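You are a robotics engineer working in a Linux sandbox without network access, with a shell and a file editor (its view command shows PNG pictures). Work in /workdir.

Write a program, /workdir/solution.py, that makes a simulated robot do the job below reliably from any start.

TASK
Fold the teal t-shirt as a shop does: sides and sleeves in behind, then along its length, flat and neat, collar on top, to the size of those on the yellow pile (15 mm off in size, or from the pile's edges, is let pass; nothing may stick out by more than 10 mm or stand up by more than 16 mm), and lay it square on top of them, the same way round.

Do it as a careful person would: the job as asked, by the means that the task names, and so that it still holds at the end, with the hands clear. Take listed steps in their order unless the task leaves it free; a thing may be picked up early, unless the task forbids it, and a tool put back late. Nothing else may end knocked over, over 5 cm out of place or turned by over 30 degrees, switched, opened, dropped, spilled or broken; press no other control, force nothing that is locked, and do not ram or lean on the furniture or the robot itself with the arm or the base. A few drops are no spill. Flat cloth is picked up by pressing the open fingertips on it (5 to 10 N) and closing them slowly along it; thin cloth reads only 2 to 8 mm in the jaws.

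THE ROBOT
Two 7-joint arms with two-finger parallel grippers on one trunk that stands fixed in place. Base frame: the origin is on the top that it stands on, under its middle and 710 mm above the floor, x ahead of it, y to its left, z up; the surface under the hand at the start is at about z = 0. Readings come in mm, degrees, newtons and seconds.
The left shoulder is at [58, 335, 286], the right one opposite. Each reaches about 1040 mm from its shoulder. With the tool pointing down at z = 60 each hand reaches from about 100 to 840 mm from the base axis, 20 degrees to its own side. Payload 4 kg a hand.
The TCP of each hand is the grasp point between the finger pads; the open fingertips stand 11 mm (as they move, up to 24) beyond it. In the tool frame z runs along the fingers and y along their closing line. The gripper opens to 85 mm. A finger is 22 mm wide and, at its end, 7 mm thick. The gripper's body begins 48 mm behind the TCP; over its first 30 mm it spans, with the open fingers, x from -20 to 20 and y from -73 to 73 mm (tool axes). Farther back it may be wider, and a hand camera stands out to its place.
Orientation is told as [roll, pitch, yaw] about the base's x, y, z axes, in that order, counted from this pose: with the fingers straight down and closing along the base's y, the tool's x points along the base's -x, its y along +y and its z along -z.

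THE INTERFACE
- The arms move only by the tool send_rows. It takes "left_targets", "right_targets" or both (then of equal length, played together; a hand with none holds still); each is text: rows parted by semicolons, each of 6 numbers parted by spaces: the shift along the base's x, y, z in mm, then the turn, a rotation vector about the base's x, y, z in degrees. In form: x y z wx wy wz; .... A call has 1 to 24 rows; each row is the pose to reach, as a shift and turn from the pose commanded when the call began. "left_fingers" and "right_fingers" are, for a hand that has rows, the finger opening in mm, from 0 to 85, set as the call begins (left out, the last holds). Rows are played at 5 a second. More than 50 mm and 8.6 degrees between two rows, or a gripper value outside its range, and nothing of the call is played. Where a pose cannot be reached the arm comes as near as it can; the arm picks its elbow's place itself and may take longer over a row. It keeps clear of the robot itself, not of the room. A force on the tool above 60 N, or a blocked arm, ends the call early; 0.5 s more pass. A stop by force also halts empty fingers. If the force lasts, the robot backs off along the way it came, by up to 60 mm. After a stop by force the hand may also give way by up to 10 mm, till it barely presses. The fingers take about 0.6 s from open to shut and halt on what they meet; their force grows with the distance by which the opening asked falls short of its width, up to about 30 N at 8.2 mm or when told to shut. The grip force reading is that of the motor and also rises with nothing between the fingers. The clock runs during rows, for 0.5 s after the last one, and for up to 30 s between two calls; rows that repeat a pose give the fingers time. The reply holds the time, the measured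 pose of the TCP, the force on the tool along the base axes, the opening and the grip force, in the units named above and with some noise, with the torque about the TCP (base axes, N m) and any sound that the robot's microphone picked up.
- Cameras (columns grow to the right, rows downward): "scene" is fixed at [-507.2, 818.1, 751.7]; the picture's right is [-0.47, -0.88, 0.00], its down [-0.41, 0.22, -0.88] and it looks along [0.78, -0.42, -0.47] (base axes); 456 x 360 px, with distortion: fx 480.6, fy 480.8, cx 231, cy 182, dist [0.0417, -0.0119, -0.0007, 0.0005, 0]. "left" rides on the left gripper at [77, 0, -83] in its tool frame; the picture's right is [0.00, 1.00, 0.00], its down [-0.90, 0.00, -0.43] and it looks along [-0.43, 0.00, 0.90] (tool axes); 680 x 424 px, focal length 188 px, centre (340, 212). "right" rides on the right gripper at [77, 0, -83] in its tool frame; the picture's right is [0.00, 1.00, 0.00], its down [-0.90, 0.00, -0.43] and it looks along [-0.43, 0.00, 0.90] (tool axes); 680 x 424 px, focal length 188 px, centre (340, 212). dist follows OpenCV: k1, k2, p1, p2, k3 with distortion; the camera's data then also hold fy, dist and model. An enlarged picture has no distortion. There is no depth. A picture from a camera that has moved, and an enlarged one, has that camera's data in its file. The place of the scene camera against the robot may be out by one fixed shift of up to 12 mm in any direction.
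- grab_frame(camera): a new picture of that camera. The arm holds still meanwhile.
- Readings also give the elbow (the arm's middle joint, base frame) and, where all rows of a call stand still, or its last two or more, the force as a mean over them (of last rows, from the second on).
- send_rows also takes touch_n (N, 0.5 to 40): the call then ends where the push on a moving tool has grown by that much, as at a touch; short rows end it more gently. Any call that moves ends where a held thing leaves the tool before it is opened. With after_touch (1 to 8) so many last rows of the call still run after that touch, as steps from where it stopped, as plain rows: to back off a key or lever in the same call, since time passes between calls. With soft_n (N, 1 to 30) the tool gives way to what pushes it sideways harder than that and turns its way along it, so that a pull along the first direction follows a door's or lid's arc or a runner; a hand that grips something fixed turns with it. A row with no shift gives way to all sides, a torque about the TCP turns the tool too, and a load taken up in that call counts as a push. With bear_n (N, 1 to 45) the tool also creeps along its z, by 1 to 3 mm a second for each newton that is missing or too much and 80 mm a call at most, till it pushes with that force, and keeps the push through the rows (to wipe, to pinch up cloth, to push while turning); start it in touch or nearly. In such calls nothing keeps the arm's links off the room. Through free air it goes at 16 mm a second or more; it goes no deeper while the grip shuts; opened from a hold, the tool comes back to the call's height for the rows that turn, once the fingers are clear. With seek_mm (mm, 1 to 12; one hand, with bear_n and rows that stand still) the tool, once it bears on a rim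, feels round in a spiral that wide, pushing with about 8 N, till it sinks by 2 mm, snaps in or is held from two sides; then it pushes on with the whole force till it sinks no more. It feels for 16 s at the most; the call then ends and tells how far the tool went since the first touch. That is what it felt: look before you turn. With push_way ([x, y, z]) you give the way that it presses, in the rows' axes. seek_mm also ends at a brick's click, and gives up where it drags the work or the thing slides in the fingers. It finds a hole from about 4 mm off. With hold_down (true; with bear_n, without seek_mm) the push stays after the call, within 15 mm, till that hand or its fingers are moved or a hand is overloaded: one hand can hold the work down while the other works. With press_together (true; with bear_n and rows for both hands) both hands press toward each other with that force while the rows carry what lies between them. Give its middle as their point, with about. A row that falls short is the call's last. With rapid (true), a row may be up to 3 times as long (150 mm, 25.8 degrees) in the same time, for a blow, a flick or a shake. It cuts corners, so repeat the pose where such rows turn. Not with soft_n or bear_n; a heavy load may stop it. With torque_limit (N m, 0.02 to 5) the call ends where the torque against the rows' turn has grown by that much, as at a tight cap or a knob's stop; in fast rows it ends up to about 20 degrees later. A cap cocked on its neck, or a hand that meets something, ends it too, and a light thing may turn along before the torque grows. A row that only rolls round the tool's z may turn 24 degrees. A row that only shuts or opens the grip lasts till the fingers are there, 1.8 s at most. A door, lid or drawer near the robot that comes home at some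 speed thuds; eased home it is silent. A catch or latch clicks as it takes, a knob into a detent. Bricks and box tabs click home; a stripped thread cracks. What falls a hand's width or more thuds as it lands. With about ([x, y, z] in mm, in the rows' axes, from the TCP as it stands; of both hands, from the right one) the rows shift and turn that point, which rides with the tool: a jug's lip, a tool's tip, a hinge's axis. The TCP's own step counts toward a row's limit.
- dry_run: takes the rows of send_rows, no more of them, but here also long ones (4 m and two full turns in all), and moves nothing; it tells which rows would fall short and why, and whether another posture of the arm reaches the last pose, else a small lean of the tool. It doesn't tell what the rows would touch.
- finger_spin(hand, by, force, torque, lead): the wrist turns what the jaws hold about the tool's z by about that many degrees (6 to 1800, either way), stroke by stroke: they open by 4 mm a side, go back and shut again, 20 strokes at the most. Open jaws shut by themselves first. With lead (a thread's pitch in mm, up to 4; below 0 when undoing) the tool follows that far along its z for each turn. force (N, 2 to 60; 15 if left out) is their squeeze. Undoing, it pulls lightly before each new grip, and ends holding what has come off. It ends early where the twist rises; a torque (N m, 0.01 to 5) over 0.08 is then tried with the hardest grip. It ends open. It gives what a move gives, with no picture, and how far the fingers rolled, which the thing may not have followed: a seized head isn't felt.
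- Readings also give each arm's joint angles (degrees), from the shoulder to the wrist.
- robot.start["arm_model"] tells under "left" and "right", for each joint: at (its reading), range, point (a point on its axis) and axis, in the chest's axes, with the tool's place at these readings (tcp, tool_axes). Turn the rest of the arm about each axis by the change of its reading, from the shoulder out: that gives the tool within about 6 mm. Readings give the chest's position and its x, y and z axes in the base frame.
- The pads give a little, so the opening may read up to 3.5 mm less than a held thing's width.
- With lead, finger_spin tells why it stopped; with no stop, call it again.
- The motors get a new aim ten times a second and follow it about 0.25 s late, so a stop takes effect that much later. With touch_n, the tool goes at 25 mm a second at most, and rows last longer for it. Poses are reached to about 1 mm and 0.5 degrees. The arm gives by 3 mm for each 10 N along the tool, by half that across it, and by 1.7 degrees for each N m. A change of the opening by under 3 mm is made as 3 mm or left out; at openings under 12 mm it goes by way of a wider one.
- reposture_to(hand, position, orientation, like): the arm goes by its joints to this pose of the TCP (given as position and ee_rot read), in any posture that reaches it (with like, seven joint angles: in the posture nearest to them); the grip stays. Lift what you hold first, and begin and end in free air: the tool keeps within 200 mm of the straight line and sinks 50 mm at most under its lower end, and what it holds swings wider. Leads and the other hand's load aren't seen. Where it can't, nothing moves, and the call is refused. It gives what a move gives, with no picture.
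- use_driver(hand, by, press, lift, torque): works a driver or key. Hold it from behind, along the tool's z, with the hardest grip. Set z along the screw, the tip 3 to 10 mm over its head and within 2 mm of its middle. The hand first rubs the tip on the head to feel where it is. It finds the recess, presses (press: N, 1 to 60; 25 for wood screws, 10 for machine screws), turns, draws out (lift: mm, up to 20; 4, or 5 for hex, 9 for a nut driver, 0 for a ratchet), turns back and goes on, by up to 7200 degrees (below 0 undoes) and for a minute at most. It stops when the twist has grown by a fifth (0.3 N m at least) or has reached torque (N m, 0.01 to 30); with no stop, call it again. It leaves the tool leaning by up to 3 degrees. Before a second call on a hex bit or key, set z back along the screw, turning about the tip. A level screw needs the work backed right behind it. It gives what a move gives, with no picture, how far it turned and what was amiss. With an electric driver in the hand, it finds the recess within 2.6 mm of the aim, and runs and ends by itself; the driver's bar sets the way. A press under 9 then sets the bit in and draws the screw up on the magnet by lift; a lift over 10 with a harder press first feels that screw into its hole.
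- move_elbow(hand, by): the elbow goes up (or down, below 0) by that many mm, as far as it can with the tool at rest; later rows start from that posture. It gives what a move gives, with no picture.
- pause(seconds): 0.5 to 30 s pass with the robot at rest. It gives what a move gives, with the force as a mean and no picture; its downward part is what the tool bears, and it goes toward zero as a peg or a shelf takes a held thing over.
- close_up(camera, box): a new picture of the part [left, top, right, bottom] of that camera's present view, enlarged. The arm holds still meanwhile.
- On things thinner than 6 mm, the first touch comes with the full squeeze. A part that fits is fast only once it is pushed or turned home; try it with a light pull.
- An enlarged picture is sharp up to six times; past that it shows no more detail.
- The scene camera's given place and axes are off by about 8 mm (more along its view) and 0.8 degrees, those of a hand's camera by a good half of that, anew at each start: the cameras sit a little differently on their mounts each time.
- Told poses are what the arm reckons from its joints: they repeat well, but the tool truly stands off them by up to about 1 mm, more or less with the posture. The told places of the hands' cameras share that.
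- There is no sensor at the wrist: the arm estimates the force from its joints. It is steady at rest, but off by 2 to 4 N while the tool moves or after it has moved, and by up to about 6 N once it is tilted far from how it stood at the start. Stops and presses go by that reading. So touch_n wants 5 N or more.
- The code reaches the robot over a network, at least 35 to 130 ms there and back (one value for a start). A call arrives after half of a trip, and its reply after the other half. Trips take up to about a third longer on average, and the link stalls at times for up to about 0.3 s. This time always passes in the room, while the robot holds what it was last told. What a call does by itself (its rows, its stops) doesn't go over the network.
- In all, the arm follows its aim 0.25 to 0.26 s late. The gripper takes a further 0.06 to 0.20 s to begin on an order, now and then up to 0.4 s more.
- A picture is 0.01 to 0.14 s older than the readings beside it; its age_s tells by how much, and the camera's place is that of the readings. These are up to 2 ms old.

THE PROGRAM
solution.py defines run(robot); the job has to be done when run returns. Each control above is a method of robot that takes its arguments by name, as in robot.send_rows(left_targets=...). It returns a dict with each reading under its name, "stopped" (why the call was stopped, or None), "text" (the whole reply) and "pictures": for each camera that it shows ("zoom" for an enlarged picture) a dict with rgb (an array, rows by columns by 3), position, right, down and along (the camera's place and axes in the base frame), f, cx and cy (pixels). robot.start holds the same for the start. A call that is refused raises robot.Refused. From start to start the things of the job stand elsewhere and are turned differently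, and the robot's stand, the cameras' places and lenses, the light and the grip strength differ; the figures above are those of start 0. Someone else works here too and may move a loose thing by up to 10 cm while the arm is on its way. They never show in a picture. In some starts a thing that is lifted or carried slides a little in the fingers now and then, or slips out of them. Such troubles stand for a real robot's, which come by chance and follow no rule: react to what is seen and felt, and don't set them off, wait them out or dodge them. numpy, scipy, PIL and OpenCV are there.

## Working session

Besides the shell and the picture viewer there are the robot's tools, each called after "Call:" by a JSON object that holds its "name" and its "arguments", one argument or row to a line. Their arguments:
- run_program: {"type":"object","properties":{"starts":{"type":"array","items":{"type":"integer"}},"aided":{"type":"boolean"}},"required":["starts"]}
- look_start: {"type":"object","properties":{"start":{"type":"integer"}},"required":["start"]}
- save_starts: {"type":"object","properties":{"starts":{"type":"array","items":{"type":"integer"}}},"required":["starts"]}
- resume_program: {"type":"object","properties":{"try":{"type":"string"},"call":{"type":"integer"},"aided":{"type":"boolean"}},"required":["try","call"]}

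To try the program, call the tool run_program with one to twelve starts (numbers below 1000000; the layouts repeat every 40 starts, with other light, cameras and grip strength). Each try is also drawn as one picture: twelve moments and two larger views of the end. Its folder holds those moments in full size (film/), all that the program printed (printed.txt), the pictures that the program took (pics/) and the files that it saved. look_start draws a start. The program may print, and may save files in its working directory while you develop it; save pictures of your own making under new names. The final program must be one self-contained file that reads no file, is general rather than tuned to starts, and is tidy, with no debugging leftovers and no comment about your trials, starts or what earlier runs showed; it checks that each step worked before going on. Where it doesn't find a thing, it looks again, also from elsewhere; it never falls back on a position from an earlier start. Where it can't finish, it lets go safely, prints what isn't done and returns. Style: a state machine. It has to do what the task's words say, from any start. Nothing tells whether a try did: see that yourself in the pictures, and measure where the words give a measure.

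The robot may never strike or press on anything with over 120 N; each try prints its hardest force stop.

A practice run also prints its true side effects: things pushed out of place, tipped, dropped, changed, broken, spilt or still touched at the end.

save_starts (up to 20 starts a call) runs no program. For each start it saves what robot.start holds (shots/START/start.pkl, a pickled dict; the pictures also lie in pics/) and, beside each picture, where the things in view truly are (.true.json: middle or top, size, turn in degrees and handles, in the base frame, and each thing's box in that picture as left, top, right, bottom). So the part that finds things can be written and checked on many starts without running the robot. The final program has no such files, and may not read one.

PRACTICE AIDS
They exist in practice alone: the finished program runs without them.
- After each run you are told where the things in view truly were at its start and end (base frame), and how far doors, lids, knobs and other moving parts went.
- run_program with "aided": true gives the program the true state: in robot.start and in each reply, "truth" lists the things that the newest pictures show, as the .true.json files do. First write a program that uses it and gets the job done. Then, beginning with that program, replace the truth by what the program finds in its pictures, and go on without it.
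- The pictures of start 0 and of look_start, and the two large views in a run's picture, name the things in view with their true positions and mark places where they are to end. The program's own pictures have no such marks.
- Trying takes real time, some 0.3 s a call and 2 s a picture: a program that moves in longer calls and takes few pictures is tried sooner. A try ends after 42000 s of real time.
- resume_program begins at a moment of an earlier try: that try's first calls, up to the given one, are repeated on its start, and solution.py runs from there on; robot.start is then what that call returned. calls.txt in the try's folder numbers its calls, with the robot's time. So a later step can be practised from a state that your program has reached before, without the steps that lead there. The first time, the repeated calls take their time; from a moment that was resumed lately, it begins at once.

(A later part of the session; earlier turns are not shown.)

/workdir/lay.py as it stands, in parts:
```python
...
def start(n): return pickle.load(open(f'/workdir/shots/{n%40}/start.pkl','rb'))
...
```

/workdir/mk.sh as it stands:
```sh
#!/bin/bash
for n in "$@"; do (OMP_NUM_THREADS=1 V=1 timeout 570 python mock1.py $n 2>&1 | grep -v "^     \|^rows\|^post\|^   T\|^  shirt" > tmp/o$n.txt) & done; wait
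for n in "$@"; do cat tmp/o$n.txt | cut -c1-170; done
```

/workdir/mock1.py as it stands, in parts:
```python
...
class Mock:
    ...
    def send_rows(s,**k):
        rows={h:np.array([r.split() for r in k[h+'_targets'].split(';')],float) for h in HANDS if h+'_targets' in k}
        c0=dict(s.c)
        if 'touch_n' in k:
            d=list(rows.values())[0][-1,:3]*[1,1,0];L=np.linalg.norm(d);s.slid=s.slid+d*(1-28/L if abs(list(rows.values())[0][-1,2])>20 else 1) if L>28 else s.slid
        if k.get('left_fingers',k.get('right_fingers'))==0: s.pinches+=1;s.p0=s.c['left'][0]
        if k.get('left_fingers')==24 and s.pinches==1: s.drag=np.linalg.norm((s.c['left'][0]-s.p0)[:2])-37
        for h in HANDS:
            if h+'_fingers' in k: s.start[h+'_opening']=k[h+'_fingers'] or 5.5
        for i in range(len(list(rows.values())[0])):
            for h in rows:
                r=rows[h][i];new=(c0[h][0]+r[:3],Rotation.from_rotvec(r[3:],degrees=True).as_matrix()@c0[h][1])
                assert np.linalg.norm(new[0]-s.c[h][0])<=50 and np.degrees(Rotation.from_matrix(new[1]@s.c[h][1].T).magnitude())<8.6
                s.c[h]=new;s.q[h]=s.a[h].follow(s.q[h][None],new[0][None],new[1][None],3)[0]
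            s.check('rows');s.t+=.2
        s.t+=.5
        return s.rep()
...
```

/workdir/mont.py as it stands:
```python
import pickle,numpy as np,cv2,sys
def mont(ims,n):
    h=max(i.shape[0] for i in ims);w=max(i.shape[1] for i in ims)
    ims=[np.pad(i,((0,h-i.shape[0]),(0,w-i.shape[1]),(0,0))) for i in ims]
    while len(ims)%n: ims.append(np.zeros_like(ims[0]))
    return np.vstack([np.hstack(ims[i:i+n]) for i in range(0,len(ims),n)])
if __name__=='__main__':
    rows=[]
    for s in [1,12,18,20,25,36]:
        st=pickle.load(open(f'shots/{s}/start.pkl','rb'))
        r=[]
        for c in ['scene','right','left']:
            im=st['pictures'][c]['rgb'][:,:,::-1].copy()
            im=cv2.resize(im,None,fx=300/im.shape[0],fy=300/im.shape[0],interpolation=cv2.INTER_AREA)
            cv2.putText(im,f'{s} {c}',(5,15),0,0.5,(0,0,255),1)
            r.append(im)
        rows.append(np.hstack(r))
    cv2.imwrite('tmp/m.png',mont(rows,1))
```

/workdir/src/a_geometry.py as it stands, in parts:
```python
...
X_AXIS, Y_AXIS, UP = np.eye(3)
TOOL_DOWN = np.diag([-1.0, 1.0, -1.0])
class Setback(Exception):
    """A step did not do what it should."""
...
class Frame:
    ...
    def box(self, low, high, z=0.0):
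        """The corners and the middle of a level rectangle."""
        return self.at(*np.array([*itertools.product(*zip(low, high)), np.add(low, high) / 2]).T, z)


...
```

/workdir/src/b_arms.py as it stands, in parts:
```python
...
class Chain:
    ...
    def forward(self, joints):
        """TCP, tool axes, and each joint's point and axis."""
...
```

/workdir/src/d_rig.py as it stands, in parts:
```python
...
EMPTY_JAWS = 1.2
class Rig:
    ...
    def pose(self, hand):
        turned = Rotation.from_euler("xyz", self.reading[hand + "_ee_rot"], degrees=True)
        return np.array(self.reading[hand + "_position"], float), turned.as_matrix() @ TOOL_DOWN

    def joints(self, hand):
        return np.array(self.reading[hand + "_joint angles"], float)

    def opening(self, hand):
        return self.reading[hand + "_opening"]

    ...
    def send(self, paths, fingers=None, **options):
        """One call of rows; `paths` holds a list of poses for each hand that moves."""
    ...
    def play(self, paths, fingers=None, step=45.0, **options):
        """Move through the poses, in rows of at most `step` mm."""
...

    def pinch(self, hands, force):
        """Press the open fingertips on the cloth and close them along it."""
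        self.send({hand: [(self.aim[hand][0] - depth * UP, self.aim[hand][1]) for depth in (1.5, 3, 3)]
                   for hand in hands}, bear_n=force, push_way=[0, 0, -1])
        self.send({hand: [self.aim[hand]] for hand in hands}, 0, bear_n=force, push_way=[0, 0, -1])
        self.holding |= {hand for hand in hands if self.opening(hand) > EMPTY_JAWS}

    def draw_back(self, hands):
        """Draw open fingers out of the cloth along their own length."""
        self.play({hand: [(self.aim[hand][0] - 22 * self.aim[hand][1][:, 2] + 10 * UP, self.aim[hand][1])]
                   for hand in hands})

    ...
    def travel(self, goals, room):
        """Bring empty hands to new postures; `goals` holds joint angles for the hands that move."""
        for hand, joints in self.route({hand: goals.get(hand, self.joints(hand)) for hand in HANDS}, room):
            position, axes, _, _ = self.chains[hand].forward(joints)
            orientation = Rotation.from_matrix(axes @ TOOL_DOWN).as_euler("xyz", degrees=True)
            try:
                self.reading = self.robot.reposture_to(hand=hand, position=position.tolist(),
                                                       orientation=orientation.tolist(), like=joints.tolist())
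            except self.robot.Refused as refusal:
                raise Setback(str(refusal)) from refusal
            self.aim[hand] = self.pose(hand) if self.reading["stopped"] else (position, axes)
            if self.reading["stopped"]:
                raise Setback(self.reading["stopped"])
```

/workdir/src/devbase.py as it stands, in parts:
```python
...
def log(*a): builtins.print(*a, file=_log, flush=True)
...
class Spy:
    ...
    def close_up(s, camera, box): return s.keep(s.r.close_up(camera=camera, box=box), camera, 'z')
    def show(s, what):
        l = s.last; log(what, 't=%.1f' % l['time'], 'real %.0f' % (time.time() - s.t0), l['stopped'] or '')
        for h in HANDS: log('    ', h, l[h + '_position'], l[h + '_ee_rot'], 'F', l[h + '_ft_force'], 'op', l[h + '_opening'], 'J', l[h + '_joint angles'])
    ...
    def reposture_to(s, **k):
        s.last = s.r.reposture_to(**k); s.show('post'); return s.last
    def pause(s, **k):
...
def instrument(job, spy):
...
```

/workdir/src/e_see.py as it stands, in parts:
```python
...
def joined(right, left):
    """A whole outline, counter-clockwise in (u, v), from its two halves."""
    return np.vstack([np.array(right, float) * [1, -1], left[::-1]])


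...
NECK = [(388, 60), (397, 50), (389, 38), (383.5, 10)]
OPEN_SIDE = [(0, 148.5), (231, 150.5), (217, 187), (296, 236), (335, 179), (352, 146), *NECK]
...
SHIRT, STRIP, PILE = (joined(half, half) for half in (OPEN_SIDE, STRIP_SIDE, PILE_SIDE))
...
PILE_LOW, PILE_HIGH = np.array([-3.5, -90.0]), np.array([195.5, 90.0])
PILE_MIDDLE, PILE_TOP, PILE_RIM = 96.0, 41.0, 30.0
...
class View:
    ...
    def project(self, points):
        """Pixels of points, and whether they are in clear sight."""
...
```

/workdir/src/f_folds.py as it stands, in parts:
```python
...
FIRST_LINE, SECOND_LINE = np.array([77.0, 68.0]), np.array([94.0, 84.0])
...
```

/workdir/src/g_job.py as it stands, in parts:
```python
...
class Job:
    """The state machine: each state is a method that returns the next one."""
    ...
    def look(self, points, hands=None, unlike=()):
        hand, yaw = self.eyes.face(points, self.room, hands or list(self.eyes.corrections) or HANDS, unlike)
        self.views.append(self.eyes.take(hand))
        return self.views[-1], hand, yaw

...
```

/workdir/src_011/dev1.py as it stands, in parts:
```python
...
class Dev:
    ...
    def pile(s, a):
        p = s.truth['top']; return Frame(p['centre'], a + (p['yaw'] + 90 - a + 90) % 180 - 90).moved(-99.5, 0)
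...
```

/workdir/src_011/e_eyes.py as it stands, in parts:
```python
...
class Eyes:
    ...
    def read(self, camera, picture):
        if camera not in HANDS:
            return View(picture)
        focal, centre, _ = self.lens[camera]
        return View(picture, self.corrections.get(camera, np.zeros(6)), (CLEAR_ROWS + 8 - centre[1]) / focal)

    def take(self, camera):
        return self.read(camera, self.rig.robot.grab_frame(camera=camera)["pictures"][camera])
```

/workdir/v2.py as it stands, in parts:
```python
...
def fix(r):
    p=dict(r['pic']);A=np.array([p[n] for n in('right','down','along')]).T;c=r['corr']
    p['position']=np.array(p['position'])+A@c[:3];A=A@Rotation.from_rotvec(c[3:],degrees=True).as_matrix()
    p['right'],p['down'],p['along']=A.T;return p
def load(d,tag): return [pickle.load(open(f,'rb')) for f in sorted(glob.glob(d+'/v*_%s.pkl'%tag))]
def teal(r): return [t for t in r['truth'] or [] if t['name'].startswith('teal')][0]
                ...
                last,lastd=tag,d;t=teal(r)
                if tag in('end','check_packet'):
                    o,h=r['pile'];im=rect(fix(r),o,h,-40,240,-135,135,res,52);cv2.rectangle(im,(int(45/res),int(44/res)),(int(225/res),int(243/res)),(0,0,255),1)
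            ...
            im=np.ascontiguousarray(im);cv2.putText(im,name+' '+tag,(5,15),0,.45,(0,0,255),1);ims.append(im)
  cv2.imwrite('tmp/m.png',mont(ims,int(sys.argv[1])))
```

View /workdir/tmp/s.png

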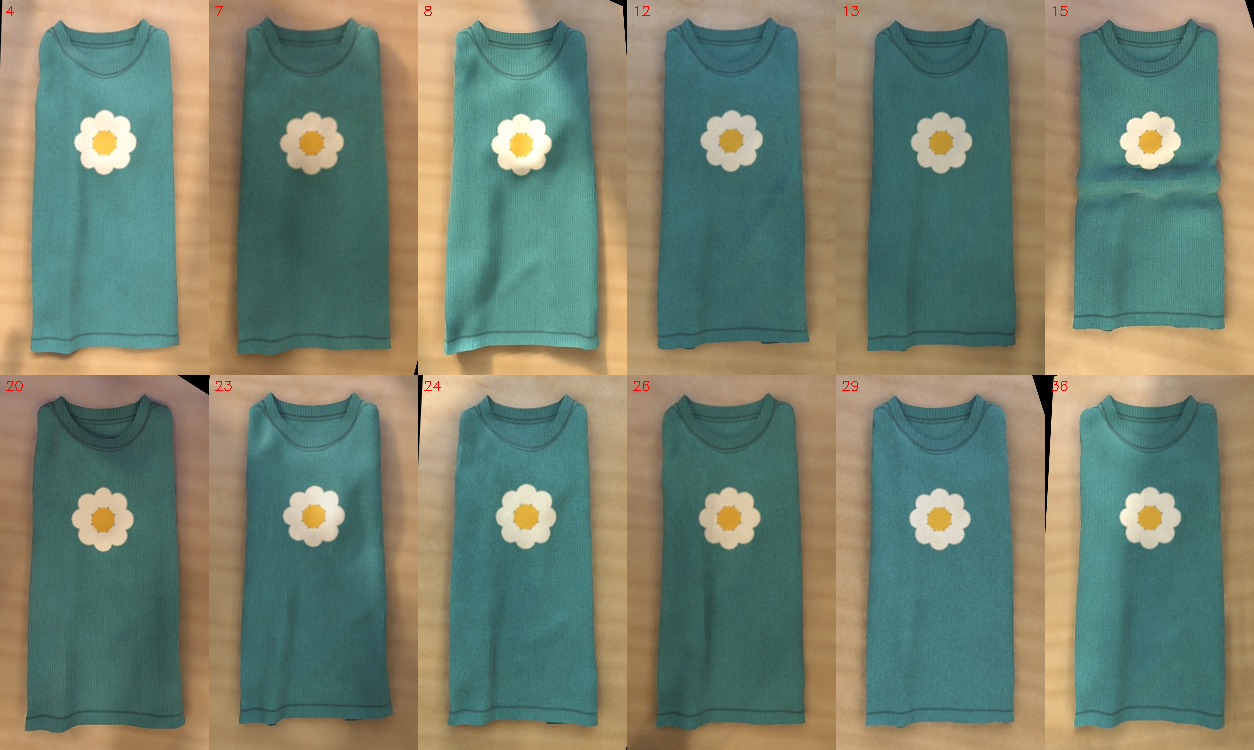

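```bash
cd /workdir; ls runs/015_start29/film; python - <<'E'
import cv2,glob,numpy as np,lay
from mont import mont
from v2 import *
ims=[]
for n in (4,7,8,12,13,15,26,29,36,24):
    d=f'runs/015_start{n}';f=sorted(glob.glob(d+'/film/*'));im=cv2.imread([x for x in f if 'scene' in x][-1] if any('scene' in x for x in f) else f[-1])
    p=lay.start(n)['pictures']['scene'];t=teal(load(d,'check_packet')[-1]);w=np.array(t['centre'])-p['position'];z=w@p['along'];s=im.shape[1]/p['rgb'].shape[1]
    c=np.array([p['cx']+p['f']*(w@p['right'])/z,p['cy']+p['f']*(w@p['down'])/z])*s;r=150*p['f']/z*s
    if not(0<c[0]<im.shape[1] and 0<c[1]<im.shape[0]): continue
    M=np.array([[r/180,0,c[0]-r],[0,r/180,c[1]-r*.7]]);o=cv2.warpAffine(im,M,(360,252),flags=cv2.INTER_CUBIC|cv2.WARP_INVERSE_MAP);cv2.putText(o,str(n),(5,15),0,.5,(0,0,255),1);ims.append(o)
cv2.imwrite('tmp/m.png',mont(ims,4))
E
```

```text
00_0s.png
01_17s.png
02_29s.png
03_43s.png
04_56s.png
05_69s.png
06_88s.png
07_94s.png
08_114s.png
09_141s.png
10_151s.png
11_168s.png
```

View /workdir/tmp/m.png

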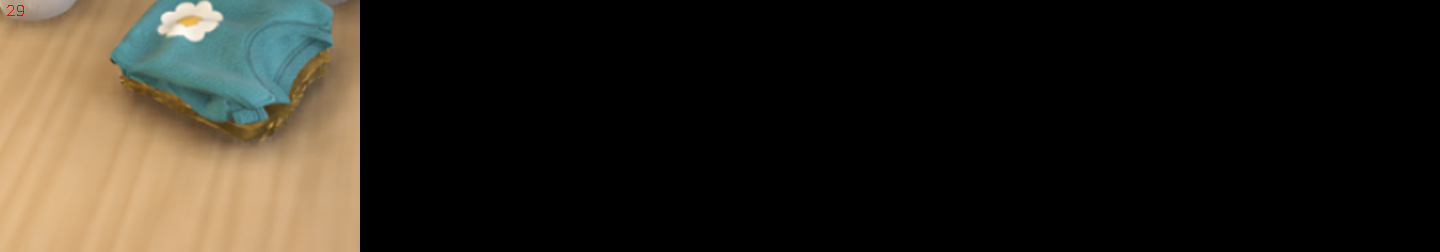

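```bash
cd /workdir; python - <<'E'
p='/workdir/src/devbase.py';s=open(p).read()
s=s.replace("""        s.last = s.r.reposture_to(**k); s.show('post'); return s.last""","""        try: s.last = s.r.reposture_to(**k)
        except s.Refused as e: log('REFUSED', e, k['hand'], np.round(k['position']), np.round(k['orientation']), np.round(k['like'])); raise
        s.show('post'); return s.last""")
s+='''def stereo(job, tag='end'):
    spy = job.rig.robot; spy.tag = tag; pts = job.pile.box(PILE_LOW - 25, PILE_HIGH + 25, PILE_TOP + 15)
    try:
        view, hand, _ = job.look(pts); home = job.rig.aim[hand]
        for k, d in enumerate(((0, 0), (-45, -25), (25, -60), (-10, 35))):
            if k: job.rig.play({hand: [(home[0] + [*d, 0], home[1])]}); view = job.eyes.take(hand)
            px = view.project(pts)[0]; spy.close_up(hand, [int(x) for x in (*np.maximum(px.min(0), 0), *np.minimum(px.max(0), [680, 424]))])
    except Setback as e: log('stereo', e)
'''
open(p,'w').write(s)
p='/workdir/src/d_rig.py';s=open(p).read()
old=s[s.index('    def pinch('):s.index('    def draw_back')]
s=s.replace(old,'''    def pinch(self, hands, force):
        """Press the open fingertips on the cloth and close them along it."""
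        self.send({hand: [(self.aim[hand][0] - depth * UP, self.aim[hand][1]) for depth in (1.5, 3, 3)]
                   for hand in hands}, bear_n=force, push_way=[0, 0, -1])
        self.send({hand: [self.aim[hand]] for hand in hands}, SPLIT, bear_n=force, push_way=[0, 0, -1])
        if SPLIT:
            self.send({hand: [self.aim[hand]] for hand in hands}, 0)
        self.holding |= {hand for hand in hands if self.opening(hand) > EMPTY_JAWS}

''')
old=s[s.index('            position, axes, _, _ = self.chains[hand].forward(joints)\n            orientation'):]
s=s.replace(old,'''            position, axes, _, _ = self.chains[hand].forward(joints)
            orientation = Rotation.from_matrix(axes @ TOOL_DOWN).as_euler("xyz", degrees=True)
            try:
                self.reading = self.robot.reposture_to(hand=hand, position=position.tolist(),
                                                       orientation=orientation.tolist(), like=joints.tolist())
            except self.robot.Refused:
                way = self.chains[hand].forward(np.linspace(self.joints(hand), joints, 13)[1:])
                self.play({hand: list(zip(*way[:2]))})
                continue
            self.aim[hand] = self.pose(hand) if self.reading["stopped"] else (position, axes)
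            if self.reading["stopped"]:
                raise Setback(self.reading["stopped"])
''')
open(p,'w').write(s)
E
cat > src/dev4.py <<'E'
def run(robot):
    global FIRST_LINE, SECOND_LINE, LENGTH_PINCH, LENGTH_SPAN, SPLIT, STRIP, HALF_FOLDED
    hem, sh, LENGTH_PINCH, LENGTH_SPAN, SPLIT = cfg = [(160, 158, (52, 11), 96, 0), (146, 160, (52, 11), 90, 16), (160, 158, (42, 10), 84, 16), (146, 160, (42, 10), 76, 16)][VAR % 4]
    log('CFG', cfg); w = np.array([hem, sh]) - 5.5; FIRST_LINE, SECOND_LINE = w / 2 - 8.3, w / 2 + 8.3
    half = [(0, hem / 2), (380, sh / 2), *NECK]; STRIP = joined(half, half); first = [(0, FIRST_LINE[0] - 3), (385, FIRST_LINE[1] - 4), *NECK]
    HALF_FOLDED = {-1: joined(first, OPEN_SIDE), 1: joined(OPEN_SIDE, first)}
    spy = Spy(robot); job = Job(spy); instrument(job, spy)
    job.run()
    if job.lays: stereo(job)
E
./build.sh g_job.py devbase.py dev4.py; sed -i "s/if k.get('left_fingers',k.get('right_fingers'))==0: s.pinches+=1/if k.get('left_fingers',k.get('right_fingers'))==0: s.pinches+=1/" mock1.py;  ./mk.sh 9 49 | grep -v "^plan\|^STATE" | tail -22
```

```text
  packet [ -0.5 -10.    0.5  -8. ] seen 1.00
The teal shirt lies folded on the yellow pile.
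9 cpu 30 t 162 repostures 24 bad 61 [('post', 5, 10, 0), ('post', 15, 50, 13), ('post', 20, 80, 13), ('post', 25, 242, 11), ('rows', 160, 3, 0)]
CFG (146, 160, (52, 11), 90, 16)
  fit right 1.0 477
  fit right 1.0 478
  pile fit right seen 1.00 share 1.00 off 11
  still teal n 93 near 1.00 share 1.00 shift 3.2
shut t=54.3 real 13 
  forms [0.7  1.   0.39] seen 1.00
  crease [57.2 62. ]
  still teal n 144 near 1.00 share 1.00 shift 5.0
shut t=87.2 real 19 
  forms [0.46 0.32 1.  ] seen 1.00
  widths [146.4 158.4] length 396.2
  pile fit right seen 1.00 share 1.00 off 0
  still teal n 157 near 1.00 share 1.00 shift 24.7
shut t=129.5 real 34 
  still yellow n 0 near -1.00 share 0.00 shift 0.0
  packet [-0.5 -9.   0.5 -9. ] seen 1.00
The teal shirt lies folded on the yellow pile.
49 cpu 37 t 164 repostures 24 bad 61 [('post', 5, 10, 0), ('post', 15, 50, 13), ('post', 20, 80, 13), ('post', 25, 242, 11), ('rows', 161, 2, 0)]
```

Call:
{"name": "run_program", "arguments": {
  "starts": [9,11,28,50,54,65,81,107,112,141,154,157],
  "aided": true
}}

```text
start 9: the program ran to its end; ended at 189 s after 81 calls; force stops 0; side effects: none; picture: runs/016_start9/film.png
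truly, at the start (base frame, mm): teal t-shirt middle [326.0, 94.0, 2.0], its own corners (two of the hem, then the upper outer ends) [[98.0, 208.0, 2.0], [149.0, -89.0, 2.0], [464.0, -116.0, 3.0], [387.0, 338.0, 3.0]], the middle of its top edge [503.0, 124.0, 2.0], 100% lying open; folded yellow t-shirt middle [261.0, 485.0, 30.0], turned -100.0 degrees; window handle middle [749.0, 206.0, 367.0], turned to 0.0 degrees (shut 0.0, open 90.0); folded yellow t-shirt middle [254.0, 491.0, 10.0], turned -103.0 degrees; yellow shampoo bar box middle [280.0, -243.0, 15.0], turned -93.0 degrees; green curl butter jar middle [190.0, -250.0, 21.0], turned -97.0 degrees; purple scalp oil box middle [360.0, -310.0, 17.0], turned -88.0 degrees
truly, at the end (base frame, mm): teal t-shirt middle [250.0, 484.0, 57.0], its own corners (two of the hem, then the upper outer ends) [[353.0, 502.0, 50.0], [300.0, 462.0, 60.0], [292.0, 482.0, 51.0], [273.0, 433.0, 70.0]], the middle of its top edge [341.0, 477.0, 46.0], 25% lying open; folded yellow t-shirt middle [261.0, 485.0, 30.0], turned -100.0 degrees; folded yellow t-shirt middle [254.0, 491.0, 10.0], turned -103.0 degrees
truly, parts that move: window handle turns from 0 (shut) to 90 (open) degrees: 0 at the start, 0 to 0 on the way, 0 at the end
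The teal shirt lies folded on the yellow pile.

start 11: the program ran to its end; ended at 205 s after 79 calls; force stops 0; side effects: none; picture: runs/016_start11/film.png
truly, at the start (base frame, mm): teal t-shirt middle [319.0, -58.0, 2.0], its own corners (two of the hem, then the upper outer ends) [[112.0, 90.0, 2.0], [116.0, -211.0, 2.0], [422.0, -287.0, 3.0], [417.0, 173.0, 3.0]], the middle of its top edge [499.0, -56.0, 2.0], 100% lying open; purple scalp oil box middle [360.0, -460.0, 17.0], turned -88.0 degrees; yellow shampoo bar box middle [280.0, -393.0, 15.0], turned -93.0 degrees; folded yellow t-shirt middle [361.0, 340.0, 30.0], turned -78.0 degrees; silver edge balm tin middle [260.0, -485.0, 14.0], turned -81.0 degrees; green curl butter jar middle [190.0, -400.0, 21.0], turned -97.0 degrees; folded yellow t-shirt middle [354.0, 347.0, 10.0], turned -80.0 degrees; pink hair mask jar middle [170.0, -485.0, 21.0], turned -86.0 degrees
truly, at the end (base frame, mm): teal t-shirt middle [356.0, 340.0, 54.0], its own corners (two of the hem, then the upper outer ends) [[415.0, 408.0, 47.0], [443.0, 333.0, 45.0], [390.0, 393.0, 51.0], [408.0, 305.0, 66.0]], the middle of its top edge [452.0, 350.0, 42.0], 27% lying open; folded yellow t-shirt middle [361.0, 340.0, 30.0], turned -78.0 degrees; folded yellow t-shirt middle [354.0, 347.0, 10.0], turned -80.0 degrees
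truly, parts that move: brown carton left top flap turns from 90 (shut) to 0 (open) degrees: 0 at the start, 0 to 0 on the way, 0 at the end; brown carton left wall turns from 90 (shut) to 0 (open) degrees: 2 at the start, 2 to 2 on the way, 2 at the end; brown carton left bottom flap turns from 90 (shut) to 0 (open) degrees: 0 at the start, 0 to 0 on the way, 0 at the end; brown carton front top flap turns from 90 (shut) to 0 (open) degrees: 0 at the start, 0 to 0 on the way, 0 at the end; brown carton front bottom flap turns from 90 (shut) to 0 (open) degrees: 0 at the start, 0 to 0 on the way, 0 at the end; window handle turns from 0 (shut) to 90 (open) degrees: 0 at the start, 0 to 0 on the way, 0 at the end
The teal shirt lies folded on the yellow pile.

start 28: the program ran to its end; ended at 177 s after 81 calls; force stops 0; side effects: none; picture: runs/016_start28/film.png
truly, at the start (base frame, mm): teal t-shirt middle [523.0, 62.0, 2.0], its own corners (two of the hem, then the upper outer ends) [[393.0, -157.0, 2.0], [693.0, -127.0, 3.0], [742.0, 185.0, 3.0], [284.0, 139.0, 3.0]], the middle of its top edge [505.0, 241.0, 2.0], 100% lying open; folded yellow t-shirt middle [198.0, -56.0, 30.0], turned -7.0 degrees; folded yellow t-shirt middle [193.0, -63.0, 10.0], turned -10.0 degrees
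truly, at the end (base frame, mm): teal t-shirt middle [200.0, -67.0, 55.0], its own corners (two of the hem, then the upper outer ends) [[173.0, 36.0, 48.0], [240.0, 0.0, 51.0], [205.0, -25.0, 47.0], [253.0, -46.0, 62.0]], the middle of its top edge [205.0, 26.0, 48.0], 26% lying open; folded yellow t-shirt middle [198.0, -56.0, 30.0], turned -7.0 degrees; folded yellow t-shirt middle [193.0, -63.0, 10.0], turned -10.0 degrees
truly, parts that move: window handle turns from 0 (shut) to 90 (open) degrees: 0 at the start, 0 to 0 on the way, 0 at the end
The teal shirt lies folded on the yellow pile.

start 50: the program ran to its end; ended at 201 s after 85 calls; force stops 0; side effects: none; picture: runs/016_start50/film.png
truly, at the start (base frame, mm): teal t-shirt middle [384.0, -20.0, 2.0], its own corners (two of the hem, then the upper outer ends) [[180.0, 132.0, 2.0], [178.0, -170.0, 3.0], [483.0, -251.0, 3.0], [486.0, 209.0, 3.0]], the middle of its top edge [564.0, -21.0, 2.0], 100% lying open; folded yellow t-shirt middle [274.0, 399.0, 30.0], turned -85.0 degrees; yellow shampoo bar box middle [330.0, -343.0, 15.0], turned -93.0 degrees; folded yellow t-shirt middle [267.0, 405.0, 10.0], turned -88.0 degrees; purple scalp oil box middle [410.0, -410.0, 17.0], turned -88.0 degrees; green curl butter jar middle [240.0, -350.0, 21.0], turned -97.0 degrees; silver edge balm tin middle [310.0, -435.0, 14.0], turned -81.0 degrees; pink hair mask jar middle [220.0, -435.0, 21.0], turned -86.0 degrees
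truly, at the end (base frame, mm): teal t-shirt middle [266.0, 395.0, 54.0], its own corners (two of the hem, then the upper outer ends) [[346.0, 421.0, 48.0], [343.0, 382.0, 64.0], [321.0, 432.0, 56.0], [305.0, 356.0, 57.0]], the middle of its top edge [359.0, 408.0, 52.0], 27% lying open; folded yellow t-shirt middle [273.0, 399.0, 30.0], turned -85.0 degrees; folded yellow t-shirt middle [267.0, 405.0, 10.0], turned -88.0 degrees
truly, parts that move: window handle turns from 0 (shut) to 90 (open) degrees: 0 at the start, 0 to 0 on the way, 0 at the end
The teal shirt lies folded on the yellow pile.

start 54: the program ran to its end; ended at 228 s after 90 calls; force stops 0; side effects: none; picture: runs/016_start54/film.png
truly, at the start (base frame, mm): teal t-shirt middle [380.0, 190.0, 2.0], its own corners (two of the hem, then the upper outer ends) [[165.0, 326.0, 2.0], [186.0, 26.0, 3.0], [497.0, -33.0, 3.0], [465.0, 427.0, 3.0]], the middle of its top edge [560.0, 203.0, 2.0], 100% lying open; yellow shampoo bar box middle [330.0, -193.0, 15.0], turned -93.0 degrees; green curl butter jar middle [240.0, -200.0, 21.0], turned -97.0 degrees; folded yellow t-shirt middle [248.0, 512.0, 30.0], turned -89.0 degrees; purple scalp oil box middle [410.0, -260.0, 17.0], turned -88.0 degrees; folded yellow t-shirt middle [242.0, 516.0, 10.0], turned -91.0 degrees; silver edge balm tin middle [310.0, -285.0, 14.0], turned -81.0 degrees; pink hair mask jar middle [220.0, -285.0, 21.0], turned -86.0 degrees
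truly, at the end (base frame, mm): teal t-shirt middle [237.0, 513.0, 57.0], its own corners (two of the hem, then the upper outer ends) [[304.0, 543.0, 55.0], [318.0, 494.0, 48.0], [266.0, 532.0, 63.0], [294.0, 484.0, 69.0]], the middle of its top edge [325.0, 509.0, 42.0], 27% lying open; folded yellow t-shirt middle [248.0, 512.0, 30.0], turned -89.0 degrees; folded yellow t-shirt middle [242.0, 516.0, 10.0], turned -91.0 degrees
truly, parts that move: window handle turns from 0 (shut) to 90 (open) degrees: 0 at the start, 0 to 0 on the way, 0 at the end
check_packet: the right hand fell short
The teal shirt lies folded on the yellow pile.

start 65: the program ran to its end; ended at 185 s after 83 calls; force stops 0; side effects: none; picture: runs/016_start65/film.png
truly, at the start (base frame, mm): teal t-shirt middle [516.0, 64.0, 2.0], its own corners (two of the hem, then the upper outer ends) [[371.0, -145.0, 2.0], [672.0, -137.0, 3.0], [743.0, 171.0, 3.0], [283.0, 158.0, 3.0]], the middle of its top edge [511.0, 244.0, 2.0], 100% lying open; folded yellow t-shirt middle [184.0, -56.0, 30.0], turned 11.0 degrees; folded yellow t-shirt middle [177.0, -63.0, 10.0], turned 8.0 degrees
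truly, at the end (base frame, mm): teal t-shirt middle [186.0, -64.0, 54.0], its own corners (two of the hem, then the upper outer ends) [[140.0, -5.0, 50.0], [186.0, 23.0, 46.0], [147.0, -22.0, 61.0], [212.0, -8.0, 57.0]], the middle of its top edge [170.0, 26.0, 42.0], 27% lying open; folded yellow t-shirt middle [184.0, -56.0, 30.0], turned 11.0 degrees; folded yellow t-shirt middle [177.0, -63.0, 10.0], turned 8.0 degrees
The teal shirt lies folded on the yellow pile.

start 81: the program ran to its end; ended at 282 s after 107 calls; force stops 0; side effects: none; picture: runs/016_start81/film.png
truly, at the start (base frame, mm): teal t-shirt middle [319.0, -3.0, 2.0], its own corners (two of the hem, then the upper outer ends) [[118.0, 153.0, 2.0], [109.0, -148.0, 3.0], [413.0, -236.0, 3.0], [426.0, 224.0, 3.0]], the middle of its top edge [499.0, -8.0, 2.0], 100% lying open; yellow shampoo bar box middle [330.0, -343.0, 15.0], turned -93.0 degrees; folded yellow t-shirt middle [266.0, 372.0, 30.0], turned -114.0 degrees; purple scalp oil box middle [410.0, -410.0, 17.0], turned -88.0 degrees; folded yellow t-shirt middle [258.0, 378.0, 10.0], turned -116.0 degrees; green curl butter jar middle [240.0, -350.0, 21.0], turned -97.0 degrees; silver edge balm tin middle [310.0, -435.0, 14.0], turned -81.0 degrees; pink hair mask jar middle [220.0, -435.0, 21.0], turned -86.0 degrees
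truly, at the end (base frame, mm): teal t-shirt middle [256.0, 369.0, 58.0], its own corners (two of the hem, then the upper outer ends) [[275.0, 310.0, 43.0], [302.0, 367.0, 43.0], [250.0, 294.0, 42.0], [284.0, 299.0, 68.0]], the middle of its top edge [389.0, 361.0, 47.0], 25% lying open; folded yellow t-shirt middle [266.0, 372.0, 30.0], turned -114.0 degrees; folded yellow t-shirt middle [258.0, 378.0, 10.0], turned -116.0 degrees
truly, parts that move: window handle turns from 0 (shut) to 90 (open) degrees: 0 at the start, 0 to 0 on the way, 0 at the end; brown carton left wall turns from 90 (shut) to 0 (open) degrees: 2 at the start, 2 to 2 on the way, 2 at the end; brown carton left top flap turns from 90 (shut) to 0 (open) degrees: 0 at the start, 0 to 0 on the way, 0 at the end; brown carton left bottom flap turns from 90 (shut) to 0 (open) degrees: 0 at the start, 0 to 0 on the way, 0 at the end; brown carton front top flap turns from 90 (shut) to 0 (open) degrees: 0 at the start, 0 to 0 on the way, 0 at the end; brown carton front bottom flap turns from 90 (shut) to 0 (open) degrees: 0 at the start, 0 to 0 on the way, 0 at the end
Not done: the folded shirt is not square on the pile.

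start 107: the program ran to its end; ended at 244 s after 89 calls; force stops 0; side effects: none; picture: runs/016_start107/film.png
truly, at the start (base frame, mm): teal t-shirt middle [395.0, 132.0, 2.0], its own corners (two of the hem, then the upper outer ends) [[195.0, 289.0, 2.0], [185.0, -12.0, 2.0], [488.0, -102.0, 3.0], [503.0, 358.0, 3.0]], the middle of its top edge [575.0, 126.0, 2.0], 100% lying open; yellow shampoo bar box middle [330.0, -193.0, 15.0], turned -93.0 degrees; folded yellow t-shirt middle [291.0, 528.0, 30.0], turned -97.0 degrees; green curl butter jar middle [240.0, -200.0, 21.0], turned -97.0 degrees; folded yellow t-shirt middle [285.0, 533.0, 10.0], turned -99.0 degrees; purple scalp oil box middle [410.0, -260.0, 17.0], turned -88.0 degrees; silver edge balm tin middle [310.0, -285.0, 14.0], turned -81.0 degrees; pink hair mask jar middle [220.0, -285.0, 21.0], turned -86.0 degrees
truly, at the end (base frame, mm): teal t-shirt middle [291.0, 525.0, 54.0], its own corners (two of the hem, then the upper outer ends) [[394.0, 586.0, 45.0], [372.0, 475.0, 45.0], [337.0, 549.0, 51.0], [327.0, 477.0, 66.0]], the middle of its top edge [383.0, 516.0, 42.0], 27% lying open; folded yellow t-shirt middle [291.0, 528.0, 30.0], turned -97.0 degrees; folded yellow t-shirt middle [285.0, 533.0, 10.0], turned -99.0 degrees
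truly, parts that move: window handle turns from 0 (shut) to 90 (open) degrees: 0 at the start, 0 to 0 on the way, 0 at the end
check_packet: the right hand fell short
The teal shirt lies folded on the yellow pile.

start 112: the program ran to its end; ended at 199 s after 82 calls; force stops 0; side effects: none; picture: runs/016_start112/film.png
truly, at the start (base frame, mm): teal t-shirt middle [512.0, 59.0, 2.0], its own corners (two of the hem, then the upper outer ends) [[362.0, -147.0, 2.0], [663.0, -146.0, 2.0], [742.0, 160.0, 3.0], [281.0, 159.0, 3.0]], the middle of its top edge [511.0, 239.0, 2.0], 100% lying open; window handle middle [394.0, 499.0, 367.0], turned to 0.0 degrees (shut 0.0, open 90.0); folded yellow t-shirt middle [197.0, -102.0, 30.0], turned -12.0 degrees; folded yellow t-shirt middle [191.0, -109.0, 10.0], turned -14.0 degrees; window sash middle [543.0, 572.0, 680.0], turned to 0.0 degrees (shut 0.0, open 80.0)
truly, at the end (base frame, mm): teal t-shirt middle [196.0, -104.0, 57.0], its own corners (two of the hem, then the upper outer ends) [[169.0, -5.0, 47.0], [220.0, -41.0, 56.0], [183.0, -65.0, 61.0], [257.0, -79.0, 71.0]], the middle of its top edge [215.0, -17.0, 42.0], 25% lying open; folded yellow t-shirt middle [197.0, -102.0, 30.0], turned -12.0 degrees; folded yellow t-shirt middle [191.0, -109.0, 10.0], turned -14.0 degrees; window handle middle [394.0, 499.0, 367.0], turned to 0.0 degrees (shut 0.0, open 90.0); yellow shampoo bar box middle [843.0, 30.0, 15.0], turned -3.0 degrees; green curl butter jar middle [850.0, -60.0, 21.0], turned -7.0 degrees
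truly, parts that move: window handle turns from 0 (shut) to 90 (open) degrees: 0 at the start, 0 to 0 on the way, 0 at the end; window sash turns from 0 (shut) to 80 (open) degrees: 0 at the start, 0 to 0 on the way, 0 at the end
The teal shirt lies folded on the yellow pile.

start 141: the program ran to its end; ended at 213 s after 81 calls; force stops 0; side effects: none; picture: runs/016_start141/film.png
truly, at the start (base frame, mm): teal t-shirt middle [283.0, -58.0, 2.0], its own corners (two of the hem, then the upper outer ends) [[82.0, 98.0, 2.0], [74.0, -203.0, 3.0], [377.0, -291.0, 3.0], [391.0, 169.0, 3.0]], the middle of its top edge [463.0, -63.0, 2.0], 100% lying open; purple scalp oil box middle [360.0, -460.0, 17.0], turned -88.0 degrees; folded yellow t-shirt middle [281.0, 351.0, 30.0], turned -79.0 degrees; yellow shampoo bar box middle [280.0, -393.0, 15.0], turned -93.0 degrees; folded yellow t-shirt middle [274.0, 358.0, 10.0], turned -82.0 degrees; silver edge balm tin middle [260.0, -485.0, 14.0], turned -81.0 degrees; green curl butter jar middle [190.0, -400.0, 21.0], turned -97.0 degrees
truly, at the end (base frame, mm): teal t-shirt middle [278.0, 352.0, 59.0], its own corners (two of the hem, then the upper outer ends) [[316.0, 412.0, 61.0], [338.0, 362.0, 44.0], [290.0, 395.0, 67.0], [334.0, 317.0, 66.0]], the middle of its top edge [365.0, 362.0, 42.0], 24% lying open; folded yellow t-shirt middle [281.0, 351.0, 30.0], turned -79.0 degrees; folded yellow t-shirt middle [274.0, 358.0, 10.0], turned -82.0 degrees
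truly, parts that move: brown carton left top flap turns from 90 (shut) to 0 (open) degrees: 0 at the start, 0 to 0 on the way, 0 at the end; brown carton left wall turns from 90 (shut) to 0 (open) degrees: 2 at the start, 2 to 2 on the way, 2 at the end; brown carton left bottom flap turns from 90 (shut) to 0 (open) degrees: 0 at the start, 0 to 0 on the way, 0 at the end; brown carton front top flap turns from 90 (shut) to 0 (open) degrees: 0 at the start, 0 to 0 on the way, 0 at the end; window handle turns from 0 (shut) to 90 (open) degrees: 0 at the start, 0 to 0 on the way, 0 at the end
The teal shirt lies folded on the yellow pile.

start 154: the program ran to its end; ended at 222 s after 89 calls; force stops 0; side effects: none; picture: runs/016_start154/film.png
truly, at the start (base frame, mm): teal t-shirt middle [425.0, -8.0, 2.0], its own corners (two of the hem, then the upper outer ends) [[201.0, 113.0, 2.0], [242.0, -185.0, 3.0], [556.0, -223.0, 3.0], [494.0, 233.0, 3.0]], the middle of its top edge [603.0, 16.0, 2.0], 100% lying open; folded yellow t-shirt middle [274.0, 348.0, 30.0], turned -81.0 degrees; folded yellow t-shirt middle [268.0, 354.0, 10.0], turned -84.0 degrees; yellow shampoo bar box middle [330.0, -343.0, 15.0], turned -93.0 degrees; purple scalp oil box middle [410.0, -410.0, 17.0], turned -88.0 degrees; green curl butter jar middle [240.0, -350.0, 21.0], turned -97.0 degrees; window handle middle [799.0, 106.0, 367.0], turned to 0.0 degrees (shut 0.0, open 90.0); silver edge balm tin middle [310.0, -435.0, 14.0], turned -81.0 degrees
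truly, at the end (base frame, mm): teal t-shirt middle [273.0, 349.0, 56.0], its own corners (two of the hem, then the upper outer ends) [[334.0, 402.0, 48.0], [344.0, 340.0, 54.0], [316.0, 399.0, 67.0], [314.0, 318.0, 66.0]], the middle of its top edge [362.0, 359.0, 42.0], 26% lying open; folded yellow t-shirt middle [274.0, 348.0, 30.0], turned -81.0 degrees; folded yellow t-shirt middle [268.0, 354.0, 10.0], turned -84.0 degrees
truly, parts that move: window handle turns from 0 (shut) to 90 (open) degrees: 0 at the start, 0 to 0 on the way, 0 at the end
The teal shirt lies folded on the yellow pile.

start 157: the program ran to its end; ended at 213 s after 76 calls; force stops 0; side effects: none; picture: runs/016_start157/film.png
truly, at the start (base frame, mm): teal t-shirt middle [240.0, -80.0, 2.0], its own corners (two of the hem, then the upper outer ends) [[376.0, 135.0, 2.0], [76.0, 114.0, 3.0], [18.0, -197.0, 3.0], [477.0, -164.0, 3.0]], the middle of its top edge [253.0, -259.0, 2.0], 100% lying open; window handle middle [307.0, -498.0, 367.0], turned to 0.0 degrees (shut 0.0, open 90.0); folded yellow t-shirt middle [573.0, 120.0, 30.0], turned -157.0 degrees; folded yellow t-shirt middle [579.0, 129.0, 10.0], turned -159.0 degrees
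truly, at the end (base frame, mm): teal t-shirt middle [574.0, 121.0, 57.0], its own corners (two of the hem, then the upper outer ends) [[636.0, 77.0, 45.0], [574.0, 40.0, 47.0], [632.0, 93.0, 64.0], [559.0, 74.0, 65.0]], the middle of its top edge [605.0, 33.0, 42.0], 27% lying open; folded yellow t-shirt middle [573.0, 120.0, 30.0], turned -157.0 degrees; folded yellow t-shirt middle [579.0, 129.0, 10.0], turned -159.0 degrees
truly, parts that move: window handle turns from 0 (shut) to 90 (open) degrees: 0 at the start, 0 to 0 on the way, 0 at the end
The teal shirt lies folded on the yellow pile.
```

```bash
cd /workdir && ls && ls src && wc -l src/* && cat build.sh && cat rep.py tq.py
```

```text
build.sh
e1.py
e2.py
e3.py
e4.py
e5.py
exps
hm.py
kin.py
lay.py
mk.sh
mock0.py
mock1.py
mock2.py
mont.py
om.py
ortho.py
ov.py
pics
pm.py
pv.py
rep.py
runs
sel.py
shots
solution.py
src
src_011
start0
t.py
tmp
tp.py
tp2.py
tq.py
tr.py
ts.py
tv.py
v2.py
vw.py
xlib.py
a_geometry.py
b_arms.py
c_plan.py
d_rig.py
dev1.py
dev2.py
dev3.py
dev4.py
devbase.py
e_eyes.py
e_see.py
f_folds.py
g_job.py
   82 src/a_geometry.py
  101 src/b_arms.py
  120 src/c_plan.py
  161 src/d_rig.py
   96 src/dev1.py
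   11 src/dev2.py
   71 src/dev3.py
    9 src/dev4.py
   64 src/devbase.py
   58 src/e_eyes.py
  185 src/e_see.py
   68 src/f_folds.py
  324 src/g_job.py
 1350 total
#!/bin/bash
# build.sh LAST...  -> solution.py
cd /workdir/src; cat a_geometry.py b_arms.py c_plan.py d_rig.py e_see.py e_eyes.py f_folds.py "$@" > ../solution.py
import sys,glob,re,ast,numpy as np,cv2
from v2 import *
# rep.py 'glob' : numbers + picture of strip and packet
ims=[];strips=[]
for a in sys.argv[1:]:
  for d in sorted(glob.glob('runs/'+a),key=lambda s:(s[:8],int(s.split('start')[1]))):
    try: L=open(d+'/log.txt').read().split('\n')
    except OSError: continue
    n=d.split('start')[1];out=[];jaws=[]
    for i,l in enumerate(L):
        if l.startswith('shut'): jaws.append('/'.join(re.search(r'op (\S+)',L[i+k])[1] for k in (1,2)))
        if l.startswith(('  crease','  widths','  packet')): out.append(re.sub(r'\.\d*|seen.*|length','',re.sub(r'\s+',' ',l)).strip())
        if l.startswith('plan fold_onto'): pl=ast.literal_eval(l[l.rindex('['):])
        if l.startswith('SETBACK'): out.append('SB')
    P=load(d,'check_packetz')
    print(n,'jaws',*jaws,'|',*out,'| pitch',pl[1],pl[7],'roll',pl[5],pl[10],pl[11],'| top',P and P[-1]['truth'] and teal(P[-1])['top_z'])
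    for r in P[-1:]:
        o,h=r['pile'];res=1.0;im=rect(fix(r),o,h,-35,225,-125,125,res,52);cv2.rectangle(im,(35,30),(215,229),(0,0,255),1)
        cv2.putText(im,n+(' top %.0f'%teal(r)['top_z'] if r['truth'] else ''),(5,15),0,.45,(0,0,255),1);ims.append(im)
    S=load(d,'measure_pile');Z=load(d,'check_shirtz')
    if S and Z:
        o,h=S[-1]['shirt'];im=rect(fix(Z[-1]),o,h,-30,420,-125,125,1.2,9);cv2.putText(im,n,(5,15),0,.45,(0,0,255),1);strips.append(im)
cv2.imwrite('tmp/m.png',mont(ims,6));cv2.imwrite('tmp/s.png',mont(strips,6))
import sys,glob,numpy as np
from v2 import *
def loc(p,o,h):
    d=np.array(p)-[o[0],o[1],0];c,s=np.cos(np.radians(h)),np.sin(np.radians(h));return '(%4.0f%4.0f%4.0f)'%(d[0]*c+d[1]*s,-d[0]*s+d[1]*c,d[2])
def has(r): return any(t['name'].startswith('teal') for t in r['truth'] or [])
for a in sys.argv[1:]:
  for d in sorted(glob.glob('runs/'+a),key=lambda s:(s[:8],int(s.split('start')[1]))):
    F=[r for r in load(d,'fold_onto_pile') if has(r)];P=load(d,'check_packet')
    if not P: continue
    s=[r for r in F if teal(r)['top_z']<100][-1];hg=[r for r in F if teal(r)['top_z']>200]
    f=lambda r,fr:' '.join(loc(p,*r[fr]) for p in teal(r)['own_corners'][:2])
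    g=lambda r,fr:' '.join(loc(p,*r[fr]) for p in teal(r)['own_corners'][2:])
    print(d.split('start')[1].rjust(3),'strip',f(s,'shirt'),'top',teal(s)['top_z'],'| hang',hg and f(hg[-1],'pile'),'| end',f(P[0],'pile'),'sl',g(P[0],'pile'))
```

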